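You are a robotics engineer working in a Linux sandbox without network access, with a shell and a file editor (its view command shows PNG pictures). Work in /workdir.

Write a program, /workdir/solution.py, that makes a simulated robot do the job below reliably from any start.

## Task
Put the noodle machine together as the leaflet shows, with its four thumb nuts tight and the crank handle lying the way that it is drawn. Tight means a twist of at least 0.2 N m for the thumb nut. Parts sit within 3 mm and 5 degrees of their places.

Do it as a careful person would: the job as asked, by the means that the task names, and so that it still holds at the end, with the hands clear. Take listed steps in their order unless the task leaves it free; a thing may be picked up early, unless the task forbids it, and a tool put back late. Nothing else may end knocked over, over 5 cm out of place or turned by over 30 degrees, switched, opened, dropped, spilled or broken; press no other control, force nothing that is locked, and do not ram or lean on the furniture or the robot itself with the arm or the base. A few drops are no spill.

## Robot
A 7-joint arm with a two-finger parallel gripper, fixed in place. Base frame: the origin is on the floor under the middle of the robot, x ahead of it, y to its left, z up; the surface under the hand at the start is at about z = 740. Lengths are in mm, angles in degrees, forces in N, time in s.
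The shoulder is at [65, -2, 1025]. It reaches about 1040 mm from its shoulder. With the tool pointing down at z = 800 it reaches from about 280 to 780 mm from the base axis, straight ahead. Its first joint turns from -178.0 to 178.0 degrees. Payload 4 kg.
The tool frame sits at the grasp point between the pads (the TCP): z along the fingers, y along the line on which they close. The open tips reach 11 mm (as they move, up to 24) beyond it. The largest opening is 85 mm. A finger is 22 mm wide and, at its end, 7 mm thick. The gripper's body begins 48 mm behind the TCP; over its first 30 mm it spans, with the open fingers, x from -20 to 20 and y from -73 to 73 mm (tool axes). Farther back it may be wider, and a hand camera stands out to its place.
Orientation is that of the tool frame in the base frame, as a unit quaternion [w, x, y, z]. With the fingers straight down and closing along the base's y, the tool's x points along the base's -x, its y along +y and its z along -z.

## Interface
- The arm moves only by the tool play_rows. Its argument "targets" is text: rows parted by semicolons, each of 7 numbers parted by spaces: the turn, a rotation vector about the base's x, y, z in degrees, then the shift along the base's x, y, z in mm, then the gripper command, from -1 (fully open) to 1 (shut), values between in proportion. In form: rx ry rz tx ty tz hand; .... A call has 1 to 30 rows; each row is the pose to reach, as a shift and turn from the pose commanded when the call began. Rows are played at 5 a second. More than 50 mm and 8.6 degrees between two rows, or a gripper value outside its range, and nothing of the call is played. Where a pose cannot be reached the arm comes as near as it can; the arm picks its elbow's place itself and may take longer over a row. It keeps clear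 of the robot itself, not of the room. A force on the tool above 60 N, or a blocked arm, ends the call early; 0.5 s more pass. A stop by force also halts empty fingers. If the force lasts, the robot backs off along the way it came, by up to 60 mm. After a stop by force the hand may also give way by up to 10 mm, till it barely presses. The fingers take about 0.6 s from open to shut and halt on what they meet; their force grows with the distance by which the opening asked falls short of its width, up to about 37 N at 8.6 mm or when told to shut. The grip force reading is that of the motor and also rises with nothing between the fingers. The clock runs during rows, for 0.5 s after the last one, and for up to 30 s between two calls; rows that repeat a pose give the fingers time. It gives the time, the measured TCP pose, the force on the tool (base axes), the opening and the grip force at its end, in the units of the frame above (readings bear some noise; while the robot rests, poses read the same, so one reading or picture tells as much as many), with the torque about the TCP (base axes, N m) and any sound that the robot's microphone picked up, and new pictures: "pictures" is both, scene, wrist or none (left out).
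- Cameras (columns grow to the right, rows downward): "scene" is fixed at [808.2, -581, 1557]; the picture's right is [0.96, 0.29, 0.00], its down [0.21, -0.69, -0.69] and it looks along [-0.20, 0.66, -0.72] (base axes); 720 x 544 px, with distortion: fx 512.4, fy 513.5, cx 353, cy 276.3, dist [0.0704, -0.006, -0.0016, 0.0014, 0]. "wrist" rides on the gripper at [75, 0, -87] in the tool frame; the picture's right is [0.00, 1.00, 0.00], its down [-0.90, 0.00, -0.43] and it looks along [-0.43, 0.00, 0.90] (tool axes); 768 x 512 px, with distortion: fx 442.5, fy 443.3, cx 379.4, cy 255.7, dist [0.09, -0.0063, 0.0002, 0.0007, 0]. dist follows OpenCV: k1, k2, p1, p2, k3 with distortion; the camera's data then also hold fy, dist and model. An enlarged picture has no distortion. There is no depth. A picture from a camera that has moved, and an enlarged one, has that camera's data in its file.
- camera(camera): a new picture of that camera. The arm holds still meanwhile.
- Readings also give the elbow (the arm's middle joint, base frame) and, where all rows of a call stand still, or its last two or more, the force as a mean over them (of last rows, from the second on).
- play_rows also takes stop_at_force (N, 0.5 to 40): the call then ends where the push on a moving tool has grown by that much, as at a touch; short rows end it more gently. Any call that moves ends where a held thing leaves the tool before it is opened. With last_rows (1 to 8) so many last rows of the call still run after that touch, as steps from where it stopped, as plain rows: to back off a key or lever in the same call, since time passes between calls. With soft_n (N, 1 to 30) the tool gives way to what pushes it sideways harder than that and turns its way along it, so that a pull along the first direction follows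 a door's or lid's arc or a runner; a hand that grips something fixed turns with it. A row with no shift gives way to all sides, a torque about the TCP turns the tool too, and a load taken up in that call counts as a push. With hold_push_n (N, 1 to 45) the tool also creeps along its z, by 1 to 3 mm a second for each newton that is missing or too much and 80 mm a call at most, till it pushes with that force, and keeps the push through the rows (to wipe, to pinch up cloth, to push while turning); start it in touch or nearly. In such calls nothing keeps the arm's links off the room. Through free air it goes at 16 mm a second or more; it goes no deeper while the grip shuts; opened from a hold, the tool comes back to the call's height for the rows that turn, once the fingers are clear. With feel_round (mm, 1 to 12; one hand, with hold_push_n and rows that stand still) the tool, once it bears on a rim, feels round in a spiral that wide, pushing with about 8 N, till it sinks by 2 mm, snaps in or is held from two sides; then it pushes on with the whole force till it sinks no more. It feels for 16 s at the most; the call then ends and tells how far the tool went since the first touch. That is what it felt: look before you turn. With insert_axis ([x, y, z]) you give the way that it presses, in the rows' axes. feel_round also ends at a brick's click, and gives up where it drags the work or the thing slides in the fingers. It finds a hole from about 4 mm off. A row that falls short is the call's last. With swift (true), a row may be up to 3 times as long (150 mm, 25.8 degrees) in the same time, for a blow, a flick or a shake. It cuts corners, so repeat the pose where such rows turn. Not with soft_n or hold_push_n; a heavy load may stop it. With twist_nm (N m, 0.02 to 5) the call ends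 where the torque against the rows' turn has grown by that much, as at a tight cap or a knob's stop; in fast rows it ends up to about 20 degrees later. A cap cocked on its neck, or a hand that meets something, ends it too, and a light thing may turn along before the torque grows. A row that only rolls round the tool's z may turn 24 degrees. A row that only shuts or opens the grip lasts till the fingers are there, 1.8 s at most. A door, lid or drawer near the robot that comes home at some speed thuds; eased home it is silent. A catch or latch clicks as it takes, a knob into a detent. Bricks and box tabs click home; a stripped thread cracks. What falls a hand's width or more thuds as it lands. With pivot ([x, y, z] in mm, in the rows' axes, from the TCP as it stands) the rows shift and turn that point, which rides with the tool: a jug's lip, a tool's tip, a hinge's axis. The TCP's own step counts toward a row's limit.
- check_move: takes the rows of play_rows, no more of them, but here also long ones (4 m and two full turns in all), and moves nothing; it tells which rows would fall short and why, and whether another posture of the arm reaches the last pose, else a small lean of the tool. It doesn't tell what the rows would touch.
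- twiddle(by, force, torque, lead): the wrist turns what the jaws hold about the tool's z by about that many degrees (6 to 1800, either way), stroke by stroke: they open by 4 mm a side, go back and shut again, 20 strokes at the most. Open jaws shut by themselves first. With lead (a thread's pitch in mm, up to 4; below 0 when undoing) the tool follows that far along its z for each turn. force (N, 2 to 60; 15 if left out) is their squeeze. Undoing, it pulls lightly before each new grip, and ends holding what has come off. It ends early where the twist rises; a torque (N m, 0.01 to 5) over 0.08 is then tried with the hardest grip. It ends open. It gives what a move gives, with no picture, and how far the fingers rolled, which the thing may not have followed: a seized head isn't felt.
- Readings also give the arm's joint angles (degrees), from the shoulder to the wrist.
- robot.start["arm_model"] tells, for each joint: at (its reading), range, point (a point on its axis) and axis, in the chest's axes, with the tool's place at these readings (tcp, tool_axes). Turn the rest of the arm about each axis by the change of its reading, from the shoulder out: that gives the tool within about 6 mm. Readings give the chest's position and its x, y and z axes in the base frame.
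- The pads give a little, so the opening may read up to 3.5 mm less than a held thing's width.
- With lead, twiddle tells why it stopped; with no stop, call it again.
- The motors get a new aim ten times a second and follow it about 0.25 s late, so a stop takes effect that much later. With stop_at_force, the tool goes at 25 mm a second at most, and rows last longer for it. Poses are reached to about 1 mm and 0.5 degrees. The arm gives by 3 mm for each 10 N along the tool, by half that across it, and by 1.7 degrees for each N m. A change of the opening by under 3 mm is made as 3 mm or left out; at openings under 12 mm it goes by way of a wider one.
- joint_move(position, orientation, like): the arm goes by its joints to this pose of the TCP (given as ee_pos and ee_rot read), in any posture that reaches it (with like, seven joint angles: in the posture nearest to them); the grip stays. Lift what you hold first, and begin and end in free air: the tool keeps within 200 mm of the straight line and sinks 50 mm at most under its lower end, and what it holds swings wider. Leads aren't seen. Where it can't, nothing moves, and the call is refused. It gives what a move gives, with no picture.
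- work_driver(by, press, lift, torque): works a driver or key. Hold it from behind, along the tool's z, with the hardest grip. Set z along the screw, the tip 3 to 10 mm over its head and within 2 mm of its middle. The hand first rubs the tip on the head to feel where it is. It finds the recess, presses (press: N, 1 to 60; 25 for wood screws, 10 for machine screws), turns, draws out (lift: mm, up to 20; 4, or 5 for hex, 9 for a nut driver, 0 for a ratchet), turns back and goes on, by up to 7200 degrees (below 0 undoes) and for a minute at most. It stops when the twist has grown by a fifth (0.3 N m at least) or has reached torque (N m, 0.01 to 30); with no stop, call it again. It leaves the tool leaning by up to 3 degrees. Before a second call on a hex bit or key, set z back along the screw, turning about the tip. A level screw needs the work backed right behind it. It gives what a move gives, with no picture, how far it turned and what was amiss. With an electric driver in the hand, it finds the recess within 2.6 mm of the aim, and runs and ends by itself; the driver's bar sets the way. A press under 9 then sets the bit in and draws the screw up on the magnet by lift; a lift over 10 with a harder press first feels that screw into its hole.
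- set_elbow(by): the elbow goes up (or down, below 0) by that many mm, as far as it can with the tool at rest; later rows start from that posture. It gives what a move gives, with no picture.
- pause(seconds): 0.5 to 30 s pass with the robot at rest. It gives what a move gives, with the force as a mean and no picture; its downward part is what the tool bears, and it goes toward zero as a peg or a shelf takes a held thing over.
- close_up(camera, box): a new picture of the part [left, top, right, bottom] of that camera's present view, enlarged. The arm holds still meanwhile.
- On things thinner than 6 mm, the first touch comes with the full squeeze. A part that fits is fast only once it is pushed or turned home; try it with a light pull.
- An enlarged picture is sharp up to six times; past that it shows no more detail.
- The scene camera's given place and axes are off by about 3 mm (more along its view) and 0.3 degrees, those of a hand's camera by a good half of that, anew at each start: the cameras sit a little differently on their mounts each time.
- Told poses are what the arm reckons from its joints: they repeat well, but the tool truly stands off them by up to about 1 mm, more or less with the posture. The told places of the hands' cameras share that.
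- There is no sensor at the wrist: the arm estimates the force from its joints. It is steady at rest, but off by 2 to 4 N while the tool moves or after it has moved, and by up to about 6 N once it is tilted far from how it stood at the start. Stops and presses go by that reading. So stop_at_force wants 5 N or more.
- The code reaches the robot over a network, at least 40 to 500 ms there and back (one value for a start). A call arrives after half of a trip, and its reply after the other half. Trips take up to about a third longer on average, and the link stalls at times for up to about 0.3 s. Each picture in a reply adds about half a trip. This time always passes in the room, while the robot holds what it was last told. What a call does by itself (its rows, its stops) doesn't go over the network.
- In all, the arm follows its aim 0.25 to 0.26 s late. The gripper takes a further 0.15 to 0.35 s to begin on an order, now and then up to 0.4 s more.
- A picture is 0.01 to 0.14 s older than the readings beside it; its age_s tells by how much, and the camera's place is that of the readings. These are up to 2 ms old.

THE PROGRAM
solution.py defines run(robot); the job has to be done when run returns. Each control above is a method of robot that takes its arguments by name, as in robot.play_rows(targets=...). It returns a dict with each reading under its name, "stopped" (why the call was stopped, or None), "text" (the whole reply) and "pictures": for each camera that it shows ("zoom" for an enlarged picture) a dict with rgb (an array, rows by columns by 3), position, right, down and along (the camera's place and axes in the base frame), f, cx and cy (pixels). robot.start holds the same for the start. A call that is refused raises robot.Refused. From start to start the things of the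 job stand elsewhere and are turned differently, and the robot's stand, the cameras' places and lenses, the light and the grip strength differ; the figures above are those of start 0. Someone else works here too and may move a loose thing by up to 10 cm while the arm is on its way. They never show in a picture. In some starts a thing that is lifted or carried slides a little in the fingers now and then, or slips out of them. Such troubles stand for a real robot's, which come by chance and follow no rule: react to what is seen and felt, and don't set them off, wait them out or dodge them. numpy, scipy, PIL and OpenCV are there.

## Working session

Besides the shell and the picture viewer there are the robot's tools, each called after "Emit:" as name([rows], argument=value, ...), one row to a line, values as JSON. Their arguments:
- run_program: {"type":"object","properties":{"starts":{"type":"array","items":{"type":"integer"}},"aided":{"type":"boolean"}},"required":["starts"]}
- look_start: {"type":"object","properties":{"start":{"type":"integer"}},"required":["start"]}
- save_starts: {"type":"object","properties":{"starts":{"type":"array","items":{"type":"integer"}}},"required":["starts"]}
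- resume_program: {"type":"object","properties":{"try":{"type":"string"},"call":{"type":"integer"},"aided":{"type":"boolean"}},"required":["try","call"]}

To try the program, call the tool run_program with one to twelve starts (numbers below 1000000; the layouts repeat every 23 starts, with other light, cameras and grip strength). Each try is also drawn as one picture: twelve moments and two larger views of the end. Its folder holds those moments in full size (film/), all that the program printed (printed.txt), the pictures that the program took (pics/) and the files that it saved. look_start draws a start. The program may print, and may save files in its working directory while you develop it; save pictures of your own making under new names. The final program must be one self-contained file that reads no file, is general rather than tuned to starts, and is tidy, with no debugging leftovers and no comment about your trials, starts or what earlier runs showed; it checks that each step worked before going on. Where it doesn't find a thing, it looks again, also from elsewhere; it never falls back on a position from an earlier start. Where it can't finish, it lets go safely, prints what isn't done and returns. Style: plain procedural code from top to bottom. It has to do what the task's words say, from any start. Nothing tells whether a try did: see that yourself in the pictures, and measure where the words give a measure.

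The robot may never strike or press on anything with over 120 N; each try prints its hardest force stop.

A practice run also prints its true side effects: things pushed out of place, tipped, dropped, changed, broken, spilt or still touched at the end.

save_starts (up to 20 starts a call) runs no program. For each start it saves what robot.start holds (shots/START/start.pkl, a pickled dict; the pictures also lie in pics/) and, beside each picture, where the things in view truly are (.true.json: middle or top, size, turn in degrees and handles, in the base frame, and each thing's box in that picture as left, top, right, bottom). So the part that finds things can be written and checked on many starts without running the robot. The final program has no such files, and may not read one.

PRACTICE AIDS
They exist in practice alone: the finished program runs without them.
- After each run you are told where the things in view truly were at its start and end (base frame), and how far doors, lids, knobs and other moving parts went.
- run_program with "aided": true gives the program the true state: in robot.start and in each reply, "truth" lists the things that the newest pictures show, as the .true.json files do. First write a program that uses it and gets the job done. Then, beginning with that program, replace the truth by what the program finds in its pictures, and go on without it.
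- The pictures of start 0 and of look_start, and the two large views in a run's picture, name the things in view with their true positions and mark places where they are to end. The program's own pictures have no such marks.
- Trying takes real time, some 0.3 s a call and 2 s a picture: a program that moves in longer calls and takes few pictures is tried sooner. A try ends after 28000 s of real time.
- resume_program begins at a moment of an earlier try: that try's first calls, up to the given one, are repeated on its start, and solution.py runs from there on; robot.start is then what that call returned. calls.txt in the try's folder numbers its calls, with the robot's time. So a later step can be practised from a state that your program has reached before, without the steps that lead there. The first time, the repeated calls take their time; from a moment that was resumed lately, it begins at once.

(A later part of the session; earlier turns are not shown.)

Emit:
run_program(starts=[21,16,22,11,12,13], aided=true)

```text
start 21: the program ran to its end; ended at 3129 s after 1070 calls; force stops 0; side effects: none; picture: runs/020_start21/film.png
truly, at the start (base frame, mm): noodle machine frame middle [642.0, 272.0, 806.0], turned 46.0 degrees; bearing block middle [527.0, 155.0, 759.0], turned 133.0 degrees; bearing block middle [451.0, 135.0, 759.0], turned 137.0 degrees; bearing block middle [701.0, 76.0, 759.0], turned -57.0 degrees; bearing block middle [673.0, -38.0, 759.0], turned 63.0 degrees; smooth roller middle [320.0, 314.0, 764.0], turned 46.0 degrees; ribbed roller middle [411.0, 412.0, 762.0], turned -135.0 degrees; clamp bar middle [803.0, -140.0, 745.0], turned 15.0 degrees; smooth roller middle [369.0, 364.0, 764.0], turned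 46.0 degrees; ribbed roller middle [451.0, 451.0, 762.0], turned -135.0 degrees; clamp bar middle [720.0, -95.0, 745.0], turned -172.0 degrees; noodle catcher middle [870.0, -42.0, 758.0], turned -45.0 degrees; finger guard middle [544.0, 519.0, 752.0], turned -12.0 degrees; feed chute middle [991.0, 3.0, 752.0], turned 150.0 degrees; crank handle middle [816.0, 150.0, 749.0], turned -36.0 degrees; thumb nut middle [473.0, 190.0, 747.0], turned 57.0 degrees
truly, at the end (base frame, mm): noodle machine frame middle [620.0, 280.0, 806.0], turned 56.0 degrees; bearing block middle [643.0, 334.0, 830.0], turned 56.0 degrees; bearing block middle [559.0, 210.0, 830.0], turned 56.0 degrees; bearing block middle [559.0, 210.0, 791.0], turned -124.0 degrees; bearing block middle [643.0, 335.0, 791.0], turned 56.0 degrees; smooth roller middle [603.0, 276.0, 798.0], turned 147.0 degrees; ribbed roller middle [670.0, 225.0, 788.0], turned 146.0 degrees; clamp bar middle [642.0, 334.0, 856.0], turned 56.0 degrees; smooth roller middle [603.0, 276.0, 837.0], turned 147.0 degrees; ribbed roller middle [648.0, 240.0, 788.0], turned 146.0 degrees; clamp bar middle [559.0, 210.0, 856.0], turned -124.0 degrees; noodle catcher middle [666.0, 227.0, 772.0], turned 56.0 degrees; finger guard middle [683.0, 216.0, 826.0], turned 56.0 degrees; feed chute middle [542.0, 312.0, 822.0], turned -124.0 degrees; crank handle middle [816.0, 150.0, 749.0], turned -36.0 degrees; thumb nut middle [539.0, 224.0, 868.0], turned 103.0 degrees
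bearing block: the bearing block slipped out of the fingers
thumb nut: the fingers missed the thumb nut
feed chute: the feed chute slipped out of the fingers
crank handle: there is no way to bring the crank handle to its place
crank handle: there is no way to bring the crank handle to its place
crank handle: there is no way to bring the crank handle to its place
crank handle: there is no way to bring the crank handle to its place
crank handle: there is no way to bring the crank handle to its place
crank handle: there is no way to bring the crank handle to its place
crank handle: there is no way to bring the crank handle to its place
crank handle: there is no way to bring the crank handle to its place
crank handle: there is no way to bring the crank handle to its place
crank handle: there is no way to bring the crank handle to its place
crank handle: there is no way to bring the crank handle to its place
crank handle: there is no way to bring the crank handle to its place
Not done: crank handle

start 16: the program ran to its end; ended at 2548 s after 993 calls; force stops 0; side effects: none; picture: runs/020_start16/film.png
truly, at the start (base frame, mm): noodle machine frame middle [568.0, 395.0, 806.0], turned 136.0 degrees; bearing block middle [355.0, 435.0, 759.0], turned -114.0 degrees; bearing block middle [463.0, 210.0, 759.0], turned -158.0 degrees; bearing block middle [597.0, 124.0, 759.0], turned 31.0 degrees; bearing block middle [614.0, 60.0, 759.0], turned 162.0 degrees; smooth roller middle [203.0, 500.0, 764.0], turned 38.0 degrees; ribbed roller middle [308.0, 583.0, 762.0], turned -144.0 degrees; clamp bar middle [702.0, 33.0, 745.0], turned 23.0 degrees; smooth roller middle [259.0, 542.0, 764.0], turned 38.0 degrees; ribbed roller middle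 [353.0, 617.0, 762.0], turned -144.0 degrees; clamp bar middle [742.0, 305.0, 745.0], turned -77.0 degrees; noodle catcher middle [782.0, 101.0, 758.0], turned -40.0 degrees; finger guard middle [487.0, 780.0, 752.0], turned 128.0 degrees; feed chute middle [847.0, 198.0, 752.0], turned -38.0 degrees; crank handle middle [657.0, 217.0, 749.0], turned -145.0 degrees; thumb nut middle [510.0, 178.0, 747.0], turned -79.0 degrees
truly, at the end (base frame, mm): noodle machine frame middle [568.0, 395.0, 806.0], turned 136.0 degrees; bearing block middle [627.0, 323.0, 791.0], turned -43.0 degrees; bearing block middle [628.0, 323.0, 830.0], turned -43.0 degrees; bearing block middle [519.0, 427.0, 791.0], turned 136.0 degrees; bearing block middle [519.0, 427.0, 830.0], turned 137.0 degrees; smooth roller middle [571.0, 377.0, 798.0], turned -133.0 degrees; ribbed roller middle [630.0, 434.0, 788.0], turned 46.0 degrees; clamp bar middle [627.0, 324.0, 856.0], turned -44.0 degrees; smooth roller middle [571.0, 378.0, 837.0], turned -133.0 degrees; ribbed roller middle [612.0, 417.0, 788.0], turned 46.0 degrees; clamp bar middle [519.0, 426.0, 856.0], turned -44.0 degrees; noodle catcher middle [629.0, 433.0, 772.0], turned 136.0 degrees; finger guard middle [642.0, 447.0, 826.0], turned 136.0 degrees; feed chute middle [523.0, 323.0, 822.0], turned -44.0 degrees; crank handle middle [659.0, 219.0, 749.0], turned -139.0 degrees; thumb nut middle [535.0, 444.0, 868.0], turned 136.0 degrees
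catcher: the catcher slipped out of the fingers
catcher: something is in the way on the table
catcher: the catcher has turned too far in the fingers
catcher: the fingers met something at the catcher
thumb nut: the thumb nut slipped out of the fingers
crank handle: there is no way to bring the crank handle to its place
crank handle: there is no way to bring the crank handle to its place
crank handle: there is no way to bring the crank handle to its place
crank handle: there is no way to bring the crank handle to its place
crank handle: there is no way to bring the crank handle to its place
crank handle: there is no way to bring the crank handle to its place
crank handle: there is no way to bring the crank handle to its place
crank handle: there is no way to bring the crank handle to its place
crank handle: there is no way to bring the crank handle to its place
crank handle: there is no way to bring the crank handle to its place
crank handle: there is no way to bring the crank handle to its place
crank handle: there is no way to bring the crank handle to its place
Not done: crank handle

start 22: the program ran to its end; ended at 2434 s after 1047 calls; force stops 0; side effects: none; picture: runs/020_start22/film.png
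truly, at the start (base frame, mm): noodle machine frame middle [689.0, -91.0, 806.0], turned -88.0 degrees; bearing block middle [467.0, -44.0, 759.0], turned 158.0 degrees; bearing block middle [751.0, -311.0, 759.0], turned 156.0 degrees; bearing block middle [515.0, -302.0, 759.0], turned -141.0 degrees; bearing block middle [715.0, -247.0, 759.0], turned 10.0 degrees; smooth roller middle [487.0, 229.0, 764.0], turned 1.0 degrees; ribbed roller middle [621.0, 234.0, 762.0], turned -180.0 degrees; clamp bar middle [490.0, -396.0, 745.0], turned -146.0 degrees; smooth roller middle [557.0, 229.0, 764.0], turned 1.0 degrees; ribbed roller middle [677.0, 235.0, 762.0], turned -180.0 degrees; clamp bar middle [501.0, -507.0, 745.0], turned 179.0 degrees; noodle catcher middle [619.0, -438.0, 758.0], turned -85.0 degrees; finger guard middle [839.0, 158.0, 752.0], turned 147.0 degrees; feed chute middle [748.0, -523.0, 752.0], turned 101.0 degrees; crank handle middle [622.0, -290.0, 749.0], turned 25.0 degrees; thumb nut middle [516.0, -107.0, 747.0], turned 28.0 degrees
truly, at the end (base frame, mm): noodle machine frame middle [689.0, -91.0, 806.0], turned -88.0 degrees; bearing block middle [702.0, -148.0, 791.0], turned 92.0 degrees; bearing block middle [702.0, -147.0, 830.0], turned 92.0 degrees; bearing block middle [698.0, 2.0, 791.0], turned -88.0 degrees; bearing block middle [697.0, 1.0, 830.0], turned 92.0 degrees; smooth roller middle [701.0, -77.0, 798.0], turned 2.0 degrees; ribbed roller middle [617.0, -76.0, 788.0], turned 2.0 degrees; clamp bar middle [702.0, -148.0, 856.0], turned 92.0 degrees; smooth roller middle [700.0, -77.0, 837.0], turned -178.0 degrees; ribbed roller middle [643.0, -75.0, 788.0], turned 2.0 degrees; clamp bar middle [697.0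, 2.0, 856.0], turned 92.0 degrees; noodle catcher middle [621.0, -76.0, 772.0], turned -88.0 degrees; finger guard middle [839.0, 158.0, 752.0], turned 147.0 degrees; feed chute middle [748.0, -523.0, 752.0], turned 101.0 degrees; crank handle middle [622.0, -290.0, 749.0], turned 25.0 degrees; thumb nut middle [722.0, 3.0, 868.0], turned 162.0 degrees
bearing block: the fingers missed the bearing block
smooth roller: the smooth roller slipped out of the fingers
thumb nut: the thumb nut slipped out of the fingers
thumb nut: the thumb nut slipped out of the fingers
thumb nut: the fingers missed the thumb nut
thumb nut: the thumb nut is not where it was
thumb nut: the thumb nut slipped out of the fingers
thumb nut: the fingers missed the thumb nut
thumb nut: there is no way to bring the thumb nut to its place
thumb nut: there is no way to bring the thumb nut to its place
thumb nut: the fingers missed the thumb nut
thumb nut: there is no way to bring the thumb nut to its place
thumb nut: the fingers missed the thumb nut
thumb nut: the fingers missed the thumb nut
thumb nut: there is no way to bring the thumb nut to its place
thumb nut: the thumb nut is not where it was
Not done: thumb nut, finger guard, feed chute, crank handle

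start 11: the program ran to its end; ended at 1576 s after 553 calls; force stops 0; side effects: none; picture: runs/020_start11/film.png
truly, at the start (base frame, mm): noodle machine frame middle [606.0, 199.0, 806.0], turned -45.0 degrees; bearing block middle [558.0, 14.0, 759.0], turned 64.0 degrees; bearing block middle [490.0, 23.0, 759.0], turned 51.0 degrees; bearing block middle [777.0, -161.0, 759.0], turned -2.0 degrees; bearing block middle [690.0, -149.0, 759.0], turned 90.0 degrees; smooth roller middle [264.0, 281.0, 764.0], turned 45.0 degrees; ribbed roller middle [357.0, 377.0, 762.0], turned -136.0 degrees; clamp bar middle [742.0, -219.0, 745.0], turned 84.0 degrees; smooth roller middle [314.0, 330.0, 764.0], turned 45.0 degrees; ribbed roller middle [397.0, 416.0, 762.0], turned -136.0 degrees; clamp bar middle [640.0, -84.0, 745.0], turned 4.0 degrees; noodle catcher middle [861.0, -78.0, 758.0], turned -28.0 degrees; finger guard middle [570.0, 556.0, 752.0], turned 86.0 degrees; feed chute middle [946.0, 9.0, 752.0], turned -52.0 degrees; crank handle middle [705.0, -7.0, 749.0], turned -33.0 degrees; thumb nut middle [511.0, 359.0, 747.0], turned -50.0 degrees
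truly, at the end (base frame, mm): noodle machine frame middle [606.0, 199.0, 806.0], turned -45.0 degrees; bearing block middle [548.0, 273.0, 791.0], turned 135.0 degrees; bearing block middle [654.0, 167.0, 791.0], turned 135.0 degrees; bearing block middle [655.0, 166.0, 830.0], turned -45.0 degrees; bearing block middle [548.0, 273.0, 830.0], turned 135.0 degrees; smooth roller middle [604.0, 217.0, 837.0], turned 46.0 degrees; ribbed roller middle [543.0, 161.0, 788.0], turned -135.0 degrees; clamp bar middle [654.0, 167.0, 856.0], turned 135.0 degrees; smooth roller middle [604.0, 217.0, 798.0], turned 46.0 degrees; ribbed roller middle [560.0, 179.0, 788.0], turned 45.0 degrees; clamp bar middle [549.0, 273.0, 856.0], turned -45.0 degrees; noodle catcher middle [545.0, 163.0, 772.0], turned -45.0 degrees; finger guard middle [530.0, 149.0, 826.0], turned -45.0 degrees; feed chute middle [652.0, 270.0, 822.0], turned -45.0 degrees; crank handle middle [685.0, 90.0, 795.0], turned -45.0 degrees; thumb nut middle [531.0, 255.0, 868.0], turned -106.0 degrees
feed chute: the feed chute slipped out of the fingers
The noodle machine is put together.

start 12: the program ran to its end; ended at 1522 s after 497 calls; force stops 0; side effects: none; picture: runs/020_start12/film.png
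truly, at the start (base frame, mm): noodle machine frame middle [524.0, 446.0, 806.0], turned -54.0 degrees; bearing block middle [609.0, 227.0, 759.0], turned 8.0 degrees; bearing block middle [593.0, 73.0, 759.0], turned 127.0 degrees; bearing block middle [482.0, 239.0, 759.0], turned -136.0 degrees; bearing block middle [634.0, 127.0, 759.0], turned -83.0 degrees; smooth roller middle [187.0, 517.0, 764.0], turned 35.0 degrees; ribbed roller middle [296.0, 596.0, 762.0], turned -146.0 degrees; clamp bar middle [689.0, 247.0, 745.0], turned -3.0 degrees; smooth roller middle [245.0, 556.0, 764.0], turned 35.0 degrees; ribbed roller middle [342.0, 627.0, 762.0], turned -146.0 degrees; clamp bar middle [539.0, 180.0, 745.0], turned -132.0 degrees; noodle catcher middle [766.0, 144.0, 758.0], turned 151.0 degrees; finger guard middle [481.0, 746.0, 752.0], turned -56.0 degrees; feed chute middle [862.0, 227.0, 752.0], turned -32.0 degrees; crank handle middle [738.0, 327.0, 749.0], turned -47.0 degrees; thumb nut middle [379.0, 279.0, 747.0], turned 77.0 degrees
truly, at the end (base frame, mm): noodle machine frame middle [524.0, 446.0, 806.0], turned -54.0 degrees; bearing block middle [567.0, 406.0, 830.0], turned 126.0 degrees; bearing block middle [478.0, 526.0, 791.0], turned -54.0 degrees; bearing block middle [478.0, 527.0, 830.0], turned -54.0 degrees; smooth roller middle [524.0, 463.0, 798.0], turned 37.0 degrees; ribbed roller middle [456.0, 417.0, 788.0], turned 36.0 degrees; clamp bar middle [567.0, 406.0, 856.0], turned 127.0 degrees; smooth roller middle [525.0, 464.0, 837.0], turned 37.0 degrees; ribbed roller middle [477.0, 432.0, 788.0], turned -144.0 degrees; clamp bar middle [478.0, 527.0, 856.0], turned -54.0 degrees; noodle catcher middle [459.0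, 420.0, 772.0], turned -54.0 degrees; finger guard middle [443.0, 407.0, 826.0], turned -53.0 degrees; feed chute middle [580.0, 509.0, 822.0], turned -53.0 degrees; crank handle middle [586.0, 325.0, 795.0], turned -54.0 degrees; thumb nut middle [498.0, 541.0, 868.0], turned 133.0 degrees; thumb nut middle [459.0, 512.0, 868.0], turned -77.0 degrees
The noodle machine is put together.

start 13: the program ran to its end; ended at 2008 s after 542 calls; force stops 0; side effects: none; picture: runs/020_start13/film.png
truly, at the start (base frame, mm): noodle machine frame middle [509.0, 403.0, 806.0], turned -43.0 degrees; bearing block middle [549.0, 179.0, 759.0], turned 57.0 degrees; bearing block middle [721.0, 324.0, 759.0], turned 21.0 degrees; bearing block middle [463.0, 222.0, 759.0], turned -79.0 degrees; bearing block middle [606.0, 61.0, 759.0], turned 121.0 degrees; smooth roller middle [196.0, 513.0, 764.0], turned 42.0 degrees; ribbed roller middle [294.0, 604.0, 762.0], turned -139.0 degrees; clamp bar middle [662.0, 18.0, 745.0], turned 42.0 degrees; smooth roller middle [248.0, 559.0, 764.0], turned 42.0 degrees; ribbed roller middle [336.0, 641.0, 762.0], turned -139.0 degrees; clamp bar middle [726.0, -38.0, 745.0], turned -48.0 degrees; noodle catcher middle [785.0, 113.0, 758.0], turned 150.0 degrees; finger guard middle [487.0, 709.0, 752.0], turned 90.0 degrees; feed chute middle [832.0, 226.0, 752.0], turned -45.0 degrees; crank handle middle [641.0, 239.0, 749.0], turned -51.0 degrees; thumb nut middle [325.0, 437.0, 747.0], turned -121.0 degrees
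truly, at the end (base frame, mm): noodle machine frame middle [509.0, 403.0, 806.0], turned -43.0 degrees; bearing block middle [449.0, 475.0, 791.0], turned 137.0 degrees; bearing block middle [559.0, 372.0, 830.0], turned -43.0 degrees; bearing block middle [559.0, 372.0, 791.0], turned -43.0 degrees; bearing block middle [449.0, 475.0, 830.0], turned 137.0 degrees; smooth roller middle [506.0, 421.0, 798.0], turned 48.0 degrees; ribbed roller middle [447.0, 363.0, 788.0], turned -133.0 degrees; clamp bar middle [449.0, 474.0, 856.0], turned -43.0 degrees; smooth roller middle [507.0, 421.0, 837.0], turned 47.0 degrees; ribbed roller middle [466.0, 382.0, 788.0], turned -133.0 degrees; clamp bar middle [559.0, 373.0, 856.0], turned -43.0 degrees; noodle catcher middle [449.0, 365.0, 772.0], turned -43.0 degrees; finger guard middle [435.0, 351.0, 826.0], turned 137.0 degrees; feed chute middle [553.0, 476.0, 822.0], turned -43.0 degrees; crank handle middle [592.0, 297.0, 795.0], turned -43.0 degrees; thumb nut middle [432.0, 457.0, 868.0], turned -173.0 degrees
bearing block: the fingers missed the bearing block
The noodle machine is put together.
```

```bash
cd /workdir
cat > dev/lg.sh <<'EOF'
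#!/bin/bash
# usage: lg.sh RUNDIR [from-regex] [to-regex]   compact log (look numbers as #N)
sed -n "/${2:-^STEP}/,/${3:-ZZZZ}/p" runs/$1/log.txt | sed 's/array(//g; s/np.float64//g; s/  */ /g; s/\[ /[/g; s/\. / /g; s/\.\]/]/g; s/-0\([] ,]\)/0\1/g' | awk '/^ look/{p=p "#" $2; next} /^ marks/{next} {print p substr($0,1,'${W:-200}'); p=""}'
EOF
dev/lg.sh 020_start22 "STEP smooth roller (0, 0, 97" "STEP clamp bar" | head -70
```

```text
STEP smooth roller (0, 0, 97) staging False cost 0.0 drop 0 opening 57 width 37.7 lean 0 [558 234 764] [0 0 1] -> [0 0 1] t=573
#78 cradle [-0.2 -0.2 0 0 0 0 ] 0.55
 sight smooth roller [0 -0.2 0 0 0 0 ] 0.37
 down False [-0.2 0.1 -0.6 -0.2 0.3 -0.3]
 closed 37.6 43.7 [0.1 -0.2 0.1 -0.2 -0.4 -0.3] [-0.6, -1.9, -0.9] t=587.3
#79 gripped [-0.3 0.1 -0.1 0.2 0.4 0.3] 0.58
 low route: 21 steps, rise 0, heights [175, 175, 175, 175, 175, 175, 175]
 drive stopped in row 6: the held thing left the tool; the commanded pose is now the measured one [345.2 1.4] [22 43 -6 81 5 56 62]
 SLIPPED 23.2 37.6 [558 230 851] t=589.2 False
TROUBLE Trouble('the smooth roller slipped out of the fingers') t=589 
#80#81#82 review cradle [-0.4 1.9 -0.4 0 0 0 ] 0.37
 review thumb nut [-0.6 0.9 0 0 0 0.1] 0.36
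 roller smooth roller [((-5.1), 0.05), ((6.8), 0.04)]
 roller smooth roller [((-1.0), 0.27), ((-0.8), 0.21)]
 fallen smooth roller [(0.41, 559, 231, 764, 1.0, 'notch'), (0.36, 559, 230, 760, 1.0, 'table'), (0.32, 559, 230, 760, 1.0, 'askew'), (0.25, 559, 239, 761, 1.0, 'askew'), (0.23, 563, 230, 777, 1.0, 'a
STEP smooth roller (0, 0, 97) staging False cost 0.0 drop 0 opening 57 width 37.7 lean 0 [559 236 764] [0 0 1] -> [0 0 1] t=604
#83 cradle [-0.4 -1.4 0.3 0 0 0.1] 0.55
 sight smooth roller [0.3 -1.4 0.3 0 0 0.1] 0.29
 down False [0 0.1 0.2 0 0.2 -0.1]
 closed 37.3 43.7 [-0.3 0.3 0.5 0.3 -0.1 -0.1] [-2.0, 0.2, -2.3] t=631.3
#84 gripped [0 -0.4 -0.5 -0.3 0.1 0.1] 0.57
 low route: 21 steps, rise 0, heights [174, 174, 174, 174, 174, 174, 174]
#85 load [([0 , 0.1, -0.1, 0 , 0 , -0.1]), 0.56), ([0 , 0.1, -0.1, 0 , 0 , -0.1]), 0.55)]
 frame [-1.12 -1.49 -0.45 0 0 0.02] 0.5
#86 load [([0 , 0 , 0.1, 0 , -0.1, -0.1]), 0.57), ([0 , 0 , 0.2, 0 , -0.1, -0.1]), 0.57)]
 frame [0.08 -0.21 0.07 0 0 0.01] 0.48
 placed False [0.3 0.2 0.1] [-1.3, -0.7, -1.2]
#87 frame [0.08 -0.13 0.22 0 0 0.04] 0.5
 check [0.2 -0.1 0.1 0 0.1 0.4] 0.43 misfit 0.09
STEP clamp bar (-75, 0, 111) staging False cost 0.4 drop 0 opening 85 width 71.8 lean 8 [502 -508 740] [0 0 1] -> [0 0 1] t=653
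```

```bash
cd /workdir && W=170 dev/lg.sh 020_start22 "STEP thumb nut" | grep -v "^ rival\|^ load\|frame \[\|^ twiddle.*None\|review" | head -150
```

```text
STEP thumb nut (-75, -24.5, 121) staging False cost 0.0 drop 0 opening 45 width 25.3 lean 0 [518 -108 740] [0 0 1] -> [0 0 1] t=732
#99 rival [-61.2 -24.6 0.1] [0 0 1] 0.45
 sight thumb nut [-61.8 -23 0.1 0 0 -1.6] 0.45
#100 rival [59.6 23.6 0 ] [0 0 1] 0.58
 sight thumb nut [59.5 23.8 0 0 0 0.6] 0.58
#101 rival [-59.8 -23.5 0 ] [0 0 1] 0.43
 sight thumb nut [-60 -23 0 0 0 -0.5] 0.43
 down False [0.4 -0.4 0 -0.2 0.2 0.3]
 closed 24.8 43.6 [-0.4 -0.3 0.2 -0.1 -0.4 0.3] [-1.3, -0.7, -1.2] t=748.5
#102 gripped [0.5 -0.5 -0.2 0.1 0.4 -0.3] 0.57
 low route: 16 steps, rise 0, heights [59, 40, 68, 99, 144, 181]
#103 load [([0.1, 0.1, 0.3, 0 , 0 , 0 ]), 0.58), ([0.1, 0.1, 0.3, 0 , -0.2, 0 ]), 0.58)]
#104 load [([0.1, 0.1, 0.5, 0 , 0 , 0 ]), 0.54), ([0.1, 0.1, 0.4, 0 , 0 , 0 ]), 0.54)]
 placed True [-0.1 0.3 6.2] [-0.7, -1.8, 0.2]
 twiddle [-0.9 1.6 28.1] 450.0 37.6 the twist at the wrist rose to the torque asked for
 check [-0.1 0.2 0.1 0 0 0 ] 0.43 misfit 0.07
STEP thumb nut (-75, 24.5, 121) staging False cost 0.0 drop 0 opening 45 width 25.3 lean 0 [530 39 740] [0 0 1] -> [0 0 1] t=952
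#106 rival [-1.4 -1.4 0 ] [0 0 1] 0.39
 sight thumb nut [-1.3 -1.4 0 0 0 -0.1] 0.39
 down False [-0.3 1.4 0.3 -0.3 -0.2 0 ]
 closed 25.2 43.7 [0.1 0.6 -0.3 0.1 0.1 0 ] [-1.6, -1.5, -2.1] t=966.0
#107 gripped [-0.5 -0.8 0.3 -0.1 -0.1 0 ] 0.49
 low route: 20 steps, rise 0, heights [40, 40, 55, 61, 58, 133, 182]
 drive stopped in row 14: the held thing left the tool; the commanded pose is now the measured one [141.7 9.8] [11 58 13 59 -12 64 -67]
 SLIPPED 0.0 25.2 [694 64 798] t=969.4 False
TROUBLE Trouble('the thumb nut slipped out of the fingers') t=969 
 fallen thumb nut [(0.49, 667, 36, 751, 0.8, 'askew'), (0.47, 667, 38, 753, -0.8, 'askew'), (0.47, 667, 38, 753, -0.8, 'askew'), (0.43, 600, 87, 749, 1.0, 'askew'), (0.42
 fallen thumb nut [(0.43, 600, 87, 749, 1.0, 'askew'), (0.42, 600, 87, 749, 1.0, 'askew'), (0.42, 517, -109, 747, 1.0, 'table'), (0.42, 600, 86, 749, 1.0, 'askew'), (0.41
#111#112#113#114#115#116 find thumb nut [(604, 87, 0, 0.38), (518, -108, 0, 0.33), (727, -694, 0, 0.29), (518, -108, 180, 0.26), (605, 87, -180, 0.26), (712, -686, 0, 0.23)]
#117 closely thumb nut [604 87 747] 1.0 wide 0.38 zoom 0.35 (512, 768, 3) (1777.6, 1777.6, 369.7, 477.9)
STEP thumb nut (-75, 24.5, 121) staging False cost 0.0 drop 0 opening 45 width 25.3 lean 0 [604 86 740] [0 0 1] -> [0 0 1] t=1018
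#118 rival [-1.2 -1.1 0.1] [0 0 1] 0.41
 sight thumb nut [-1.2 -1.1 0 0 0 0.2] 0.41
 down False [0.2 -0.1 0.8 0.1 0.2 0.3]
 closed 25.6 44.1 [-0.4 0.3 -0.1 0.2 0 0.1] [-1.0, -1.0, -1.5] t=1032.5
#119 gripped [0.2 -0.2 0.1 -0.2 0 -0.1] 0.52
 low route: 22 steps, rise 0, heights [40, 40, 40, 40, 40, 86, 161, 181]
 drive stopped in row 13: the held thing left the tool; the commanded pose is now the measured one [180.9 65 ] [9 57 -1 64 1 59 -14]
 SLIPPED 0.0 25.6 [672 104 781] t=1035.9 False
TROUBLE Trouble('the thumb nut slipped out of the fingers') t=1036 
 fallen thumb nut [(0.45, 649, 104, 748, 1.0, 'askew'), (0.44, 649, 104, 748, 1.0, 'askew'), (0.44, 649, 104, 748, 1.0, 'askew'), (0.44, 648, 104, 749, 1.0, 'askew'), (0.
STEP thumb nut (-75, 24.5, 121) staging True cost 1.3 drop 0 opening 45 width 25.3 lean 24 [562 -660 740] [0 0 1] -> [0 0 1] t=1049
#123 rival [-2.3 1.4 0 ] [0 0 1] 0.34
 sight thumb nut [-2.3 1.4 0 0 0 -0.2] 0.34
 down False [1.5 -0.9 -2.9 0.2 0.2 -0.1]
 closed 21.2 43.0 [4 0.2 -5.4 0 0 0.1] [-2.3, 3.3, 13.0] t=1073.4
TROUBLE Trouble('the fingers missed the thumb nut') t=1075 
 fallen thumb nut [(0.45, 700, -780, 754, -0.6, 'askew'), (0.4, 689, -780, 759, -0.6, 'askew'), (0.4, 693, -779, 752, 0.6, 'askew'), (0.39, 693, -779, 752, 0.6, 'askew'),
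#127#128#129#130#131#132 find thumb nut [(559, -671, 180, 0.42), (518, -108, 0, 0.38), (560, -669, 0, 0.36), (562, -678, 103, 0.32), (728, -695, 0, 0.29), (518, -110, 180, 0.22)]
#133 closely thumb nut [559 -671 747] -1.0 wide 0.07 zoom 0.05 (512, 768, 3) (1776.9, 1776.9, 377.7, 560.9)
#134 closely thumb nut [518 -108 747] 1.0 wide 0.42 zoom 0.43 (512, 768, 3) (1777.6, 1777.6, 373.8, 469.8)
STEP thumb nut (-75, 24.5, 121) staging False cost 0.0 drop 0 opening 45 width 25.3 lean 0 [518 -108 740] [0 0 1] -> [0 0 1] t=1122
#135 rival [-1.1 -1 0.1] [0 0 1] 0.31
 sight thumb nut [-1.2 -1 0 0 0 0.2] 0.31
 down False [0.4 0.5 0.2 0 -0.2 -0.1]
 closed 25.6 43.5 [-0.4 0.1 -0.5 0.2 0.2 -0.1] [-1.8, -1.6, -1.7] t=1136.4
#136 gripped [0.3 -0.5 0.5 -0.2 -0.2 0.1] 0.58
 low route: 29 steps, rise 0, heights [41, 41, 41, 41, 41, 41, 57, 64, 124, 182]
#137 load [([0 , 0.1, 0.1, 0 , -0.1, 0 ]), 0.59), ([0 , 0.1, 0.1, 0 , -0.2, 0 ]), 0.59)]
#138 load [([0 , 0.3, 0.3, 0 , -0.1, 0 ]), 0.58), ([0.1, 0.3, 0.3, 0 , -0.2, 0 ]), 0.57)]
 placed True [-0.2 0.2 6.7] [-0.7, -0.9, -0.1]
 twiddle [-0.6 -0.6 28.2] 476.0 37.6 the twist at the wrist rose to the torque asked for
 check [-0.1 0.2 0 0 0 0 ] 0.54 misfit 0.09
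STEP thumb nut (75, -24.5, 121) staging True cost 0.5 drop 0 opening 45 width 25.3 lean 21 [667 31 745] [-0.6 0 0.8] -> [0 0 1] t=1336
#140 sight thumb nut [0.1 1.5 0.7 1.2 4.7 -1.5] 0.69
STEP thumb nut (75, -24.5, 121) staging True cost 0.6 drop 0 opening 45 width 25.3 lean 47 [665 32 745] [-0.6 0 0.8] -> [0 0 1] t=1345
#141 sight thumb nut [-1.4 -0.7 -0.1 1.4 4 -0.8] 0.12
TROUBLE Trouble('the thumb nut is not where it was') t=1356 
 fallen thumb nut [(0.46, 667, 39, 753, -0.8, 'askew'), (0.46, 648, 106, 748, 1.0, 'askew'), (0.45, 648, 106, 748, 1.0, 'askew'), (0.45, 648, 106, 748, 1.0, 'askew'), (0.
 fallen thumb nut [(0.46, 667, 39, 753, -0.8, 'askew'), (0.36, 668, 39, 754, -0.7, 'askew'), (0.36, 668, 39, 754, -0.7, 'askew'), (0.36, 668, 39, 755, -0.7, 'askew'), (0.
#145#146#147#148#149#150 find thumb nut [(706, -701, 0, 0.3), (558, -670, 180, 0.27), (559, -668, 0, 0.24), (552, -675, -123, 0.24), (712, -686, 0, 0.21), (563, -677, 110, 0.2)]
#151 closely thumb nut [706 -701 747] 1.0 wide 0.24 zoom 0.26 (512, 768, 3) (1777.6, 1777.6, 361.8, 481.7)
#152 closely thumb nut [558 -670 747] -1.0 wide 0.31 zoom 0.08 (512, 768, 3) (1777.6, 1777.6, 381.7, 552.9)
#153 closely thumb nut [559 -668 747] 1.0 wide 0.30 zoom 0.36 (512, 768, 3) (1777.6, 1777.6, 373.8, 552.9)
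STEP thumb nut (75, -24.5, 121) staging True cost 0.1 drop 0 opening 45 width 25.3 lean 3 [648 105 740] [0 0 1] -> [0 0 1] t=1412
#154 sight thumb nut [0.8 -1.3 -0.1 -0.3 -3.1 -1.1] 0.6
 down False [0.2 0.4 -0.2 0 0.2 -0.1]
 closed 24.8 44.1 [0.3 -0.7 -0.9 -0.1 -0.5 -0.1] [-1.2, -2.9, -0.8] t=1431.6
#155 gripped [2.5 -0.1 -0.1 0 0 0 ] 0.49
 low route: 2 steps, rise 0, heights [40]
#156 load [([0 , -0.1, -0.2, 0 , 0 , 0 ]), 0.7), ([0 , -0.1, -0.2, 0 , 0 , 0 ]), 0.7)]
 set down True [0.6 0.1 1.7]
STEP thumb nut (75, -24.5, 121) staging False cost 0.0 drop 0 opening 45 width 25.3 lean 0 [640 96 740] [0 0 1] -> [0 0 1] t=1438
#157 rival [1.1 -2.2 0 ] [0 0 1] 0.33
 sight thumb nut [1.1 -2.2 0 0 0 -0.3] 0.33
 down False [0.3 0.2 -0.4 0.3 -0.2 0.1]
 closed 24.8 43.8 [-0.5 -0.5 0.5 -0.4 0.1 -0.3] [-1.5, -1.2, -1.4] t=1455.5
#158 gripped [0.7 -0.5 -0.5 0.4 -0.1 0.3] 0.47
 low route: 32 steps, rise 0, heights [61, 40, 40, 40, 40, 40, 40, 49, 52, 117, 180]
 drive stopped in row 27: the held thing left the tool; the commanded pose is now the measured one [195.4 6.9] [-6 45 23 94 -23 46 -72]
 SLIPPED 0.0 24.8 [533 -170 791] t=1461.5 False
TROUBLE Trouble('the thumb nut slipped out of the fingers') t=1462 
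 fallen thumb nut [(0.44, 518, -137, 749, 1.0, 'askew'), (0.43, 518, -137, 749, 1.0, 'askew'), (0.43, 518, -137, 749, 1.0, 'askew'), (0.43, 518, -137, 749, 1.0, 'askew'),
STEP thumb nut (75, -24.5, 121) staging True cost 0.1 drop 0 opening 45 width 25.3 lean 10 [517 -138 741] [-0.2 0 1 ] -> [0 0 1] t=1477
#162 sight thumb nut [1.3 0 -1 0 -8.8 0.8] 0.48
#163 sight thumb nut [-0.1 0.1 0.1 -0.5 0.6 0.2] 0.44
 down False [-0.3 -0.4 0.1 -0.2 0.3 -0.2]
 closed 25.2 44.1 [-0.5 0.3 0.8 -0.1 -0.2 -0.1] [-2.9, -0.4, -1.3] t=1500.7
#164 gripped [0.2 -0.5 0 0 0 0 ] 0.49
 low route: 6 steps, rise 0, heights [40, 40]
#165 load [([-0.1, 0.1, -0.3, 0 , 0 , 0 ]), 0.55), ([-0.1, 0.1, -0.3, 0 , -0.1, 0 ]), 0.55)]
 set down False [-0.3 -0.5 -0.7]
STEP thumb nut (75, -24.5, 121) staging False cost 0.0 drop 0 opening 45 width 25.3 lean 0 [512 -144 740] [0 0 1] -> [0 0 1] t=1508
#166 rival [-0.5 -0.6 0 ] [0 0 1] 0.38
 sight thumb nut [-0.5 -0.6 0 0 0 -0.1] 0.38
 down False [1.1 -0.7 0.1 0 -0.5 -0.1]
 closed 24.8 43.8 [-0.6 -0.5 -0.5 -0.2 -0.3 -0.1] [-1.9, -1.7, -2.2] t=1518.7
#167 gripped [0.1 -0.5 0.5 0.2 0.3 0.1] 0.53
 low route: 15 steps, rise 0, heights [41, 49, 53, 107, 171]
#168 load [([0 , 0.1, 0.2, 0 , 0.1, 0 ]), 0.43), ([0 , 0.1, 0.2, 0 , 0.2, 0 ]), 0.43)]
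#169 load [([0 , 0.1, 0.1, 0 , 0.1, 0 ]), 0.42), ([0 , 0.1, 0.1, 0 , 0.3, 0 ]), 0.43)]
 placed False [-0.6 0.5 6 ] [-3.0, -2.0, 8.5]
 twiddle [0.1 1.7 27.4] 475.0 37.6 the twist at the wrist rose to the torque asked for
 check [-0.1 0.4 0.6 -0.1 0 0 ] 0.57 misfit 0.23
STEP thumb nut (75, 24.5, 121) staging True cost 1.9 drop 0 opening 45 width 25.3 lean 24 [563 -661 740] [0 0 1] -> [0 0 1] t=1722
#171 rival [-2.7 1.6 0 ] [0 0 1] 0.34
 sight thumb nut [-2.7 1.6 0 0 0 -0.1] 0.34
 down False [1.7 -0.8 -2.6 0.1 0.4 -0.2]
 closed 21.2 42.9 [3.7 0 -5.4 -0.1 0.5 0.3] [-2.5, 2.3, 13.4] t=1739.7
TROUBLE Trouble('the fingers missed the thumb nut') t=1742 
 fallen thumb nut [(0.41, 694, -778, 757, -0.6, 'askew'), (0.39, 689, -780, 759, -0.6, 'askew'), (0.39, 693, -779, 752, 0.6, 'askew'), (0.38, 693, -779, 752, 0.6, 'askew'
#175#176#177#178#179#180 find thumb nut [(726, -694, 0, 0.29), (713, -686, 0, 0.22), (559, -672, 180, 0.2), (725, -711, 180, 0.18), (770, -709, 0, 0.18), (559, -669, 0, 0.17)]
#181 closely thumb nut [726 -694 747] 1.0 wide 0.25 zoom 0.22 (512, 768, 3) (1776.9, 1776.9, 377.7, 481.6)
#182#183#184#185#186#187 find thumb nut [(717, -714, 180, 0.2), (773, -710, 0, 0.18), (563, -662, 0, 0.16), (671, 40, 180, 0.13), (708, -706, 0, 0.12), (716, -712, 0, 0.11)]
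TROUBLE Trouble('there is no way to bring the thumb nut to its place') t=1808 
#188#189#190 fallen thumb nut [(0.45, 474, -1056, 747, -1.0, 'table'), (0.36, 708, -929, 752, 0.6, 'askew'), (0.36, 704, -928, 752, 0.6, 'askew'), (0.35, 555, -873, 747, -1.0, 'table
#191#192#193#194#195#196 find thumb nut [(559, -672, 180, 0.22), (560, -670, 0, 0.19), (727, -695, 0, 0.19), (771, -710, 0, 0.17), (719, -710, 180, 0.17), (562, -679, 102, 0.17)]
#197#198#199#200#201#202 find thumb nut [(768, -714, 180, 0.19), (567, -664, 0, 0.19), (772, -714, 0, 0.18), (711, -713, -180, 0.15), (671, 39, 180, 0.12), (667, 41, 0, 0.11)]
TROUBLE Trouble('there is no way to bring the thumb nut to its place') t=1877 
#203#204#205 fallen thumb nut [(0.39, 487, -1100, 747, -1.0, 'table'), (0.36, 623, -954, 752, 0.6, 'askew'), (0.33, 639, -940, 752, 0.6, 'askew'), (0.33, 695, -1016, 753, 0.4, 'askew
#206#207#208#209#210#211 find thumb nut [(706, -701, 0, 0.2), (559, -671, -180, 0.2), (727, -694, 0, 0.19), (559, -669, 0, 0.18), (770, -709, 0, 0.18), (719, -709, 180, 0.18)]
#212#213#214#215#216#217 find thumb nut [(564, -660, 180, 0.25), (771, -720, -180, 0.19), (771, -714, 0, 0.19), (563, -661, 0, 0.17), (720, -708, 180, 0.16), (708, -690, 0, 0.14)]
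#218 closely thumb nut [564 -660 747] -1.0 wide 0.34 zoom 0.32 (512, 768, 3) (1776.9, 1776.9, 377.7, 537.1)
STEP thumb nut (75, 24.5, 121) staging True cost 11.7 drop 0 opening 45 width 25.3 lean 45 [562 -662 755] [0 0 -1] -> [-1 0 0] t=1953
#219 rival [4.8 -4 0 ] [0 0 1] 0.45
 sight thumb nut [6.2 -1.1 14.9 163.2 -75.9 0 ] 0.45
STEP thumb nut (75, 24.5, 121) staging True cost 2.1 drop 0 opening 45 width 25.3 lean 24 [567 -666 740] [0 0 1] -> [0 0 1] t=1961
#220 rival [-5.9 6.3 0 ] [0 0 1] 0.34
 sight thumb nut [-5.9 6.3 0 0 0 0.1] 0.34
 down False [2 -0.1 -2.6 0 0.2 0.1]
 closed 21.2 44.3 [4.4 0 -5.5 0.2 0.7 0.1] [-3.4, 0.6, 10.8] t=1979.0
TROUBLE Trouble('the fingers missed the thumb nut') t=1982 
 fallen thumb nut [(0.4, 697, -779, 755, -0.6, 'askew'), (0.4, 693, -779, 752, 0.6, 'askew'), (0.4, 558, -879, 747, -1.0, 'table'), (0.39, 693, -779, 752, 0.6, 'askew'), 
#224#225#226#227#228#229 find thumb nut [(561, -673, -180, 0.22), (728, -696, 0, 0.2), (562, -671, 0, 0.2), (771, -709, 0, 0.18), (726, -711, 180, 0.18), (770, -708, 180, 0.17)]
#230#231#232#233#234#235 find thumb nut [(789, -716, 0, 0.22), (766, -718, -180, 0.19), (773, -713, 0, 0.18), (569, -664, 0, 0.18), (770, -708, 180, 0.15), (671, 39, 180, 0.14)]
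TROUBLE Trouble('there is no way to bring the thumb nut to its place') t=2038 
#236#237#238 fallen thumb nut [(0.47, 472, -1058, 747, -1.0, 'table'), (0.39, 698, -924, 755, -0.5, 'askew'), (0.37, 720, -932, 753, 0.5, 'askew'), (0.36, 556, -873, 747, -1.0, 'tabl
#239#240#241#242#243#244 find thumb nut [(561, -674, -180, 0.21), (707, -702, 0, 0.2), (561, -671, 0, 0.18), (771, -710, 0, 0.18), (719, -710, 180, 0.18), (564, -681, 112, 0.16)]
#245#246#247#248#249#250 find thumb nut [(771, -710, 0, 0.18), (568, -665, 0, 0.18), (712, -714, -180, 0.15), (667, 37, 0, 0.14), (667, 40, 180, 0.13), (710, -709, 0, 0.12)]
STEP thumb nut (75, 24.5, 121) staging True cost 1.8 drop 0 opening 45 width 25.3 lean 24 [562 -659 740] [0 0 1] -> [0 0 1] t=2109
```

```bash
cd /workdir && ls && ls runs | tail -30 && wc -l src/*.py
```

```text
dev
pics
runs
shots
solution.py
src
start0
015_start1
015_start2
015_start3
015_start4
015_start5
015_start6
016_start1
016_start2
016_start3
016_start4
016_start5
016_start6
017_start10
017_start11
017_start7
017_start8
017_start9
018_start10
018_start7
018_start8
018_start9
019_start14
019_start21
019_start9
020_start11
020_start12
020_start13
020_start16
020_start21
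020_start22
  217 src/a_geometry.py
  128 src/b_parts.py
  166 src/c_vision.py
  152 src/c_wsearch.py
  157 src/d_arm.py
  372 src/e_plan.py
  349 src/f_survey.py
  334 src/g_handle.py
   51 src/h_job.py
   20 src/z_dev.py
 1946 total
```

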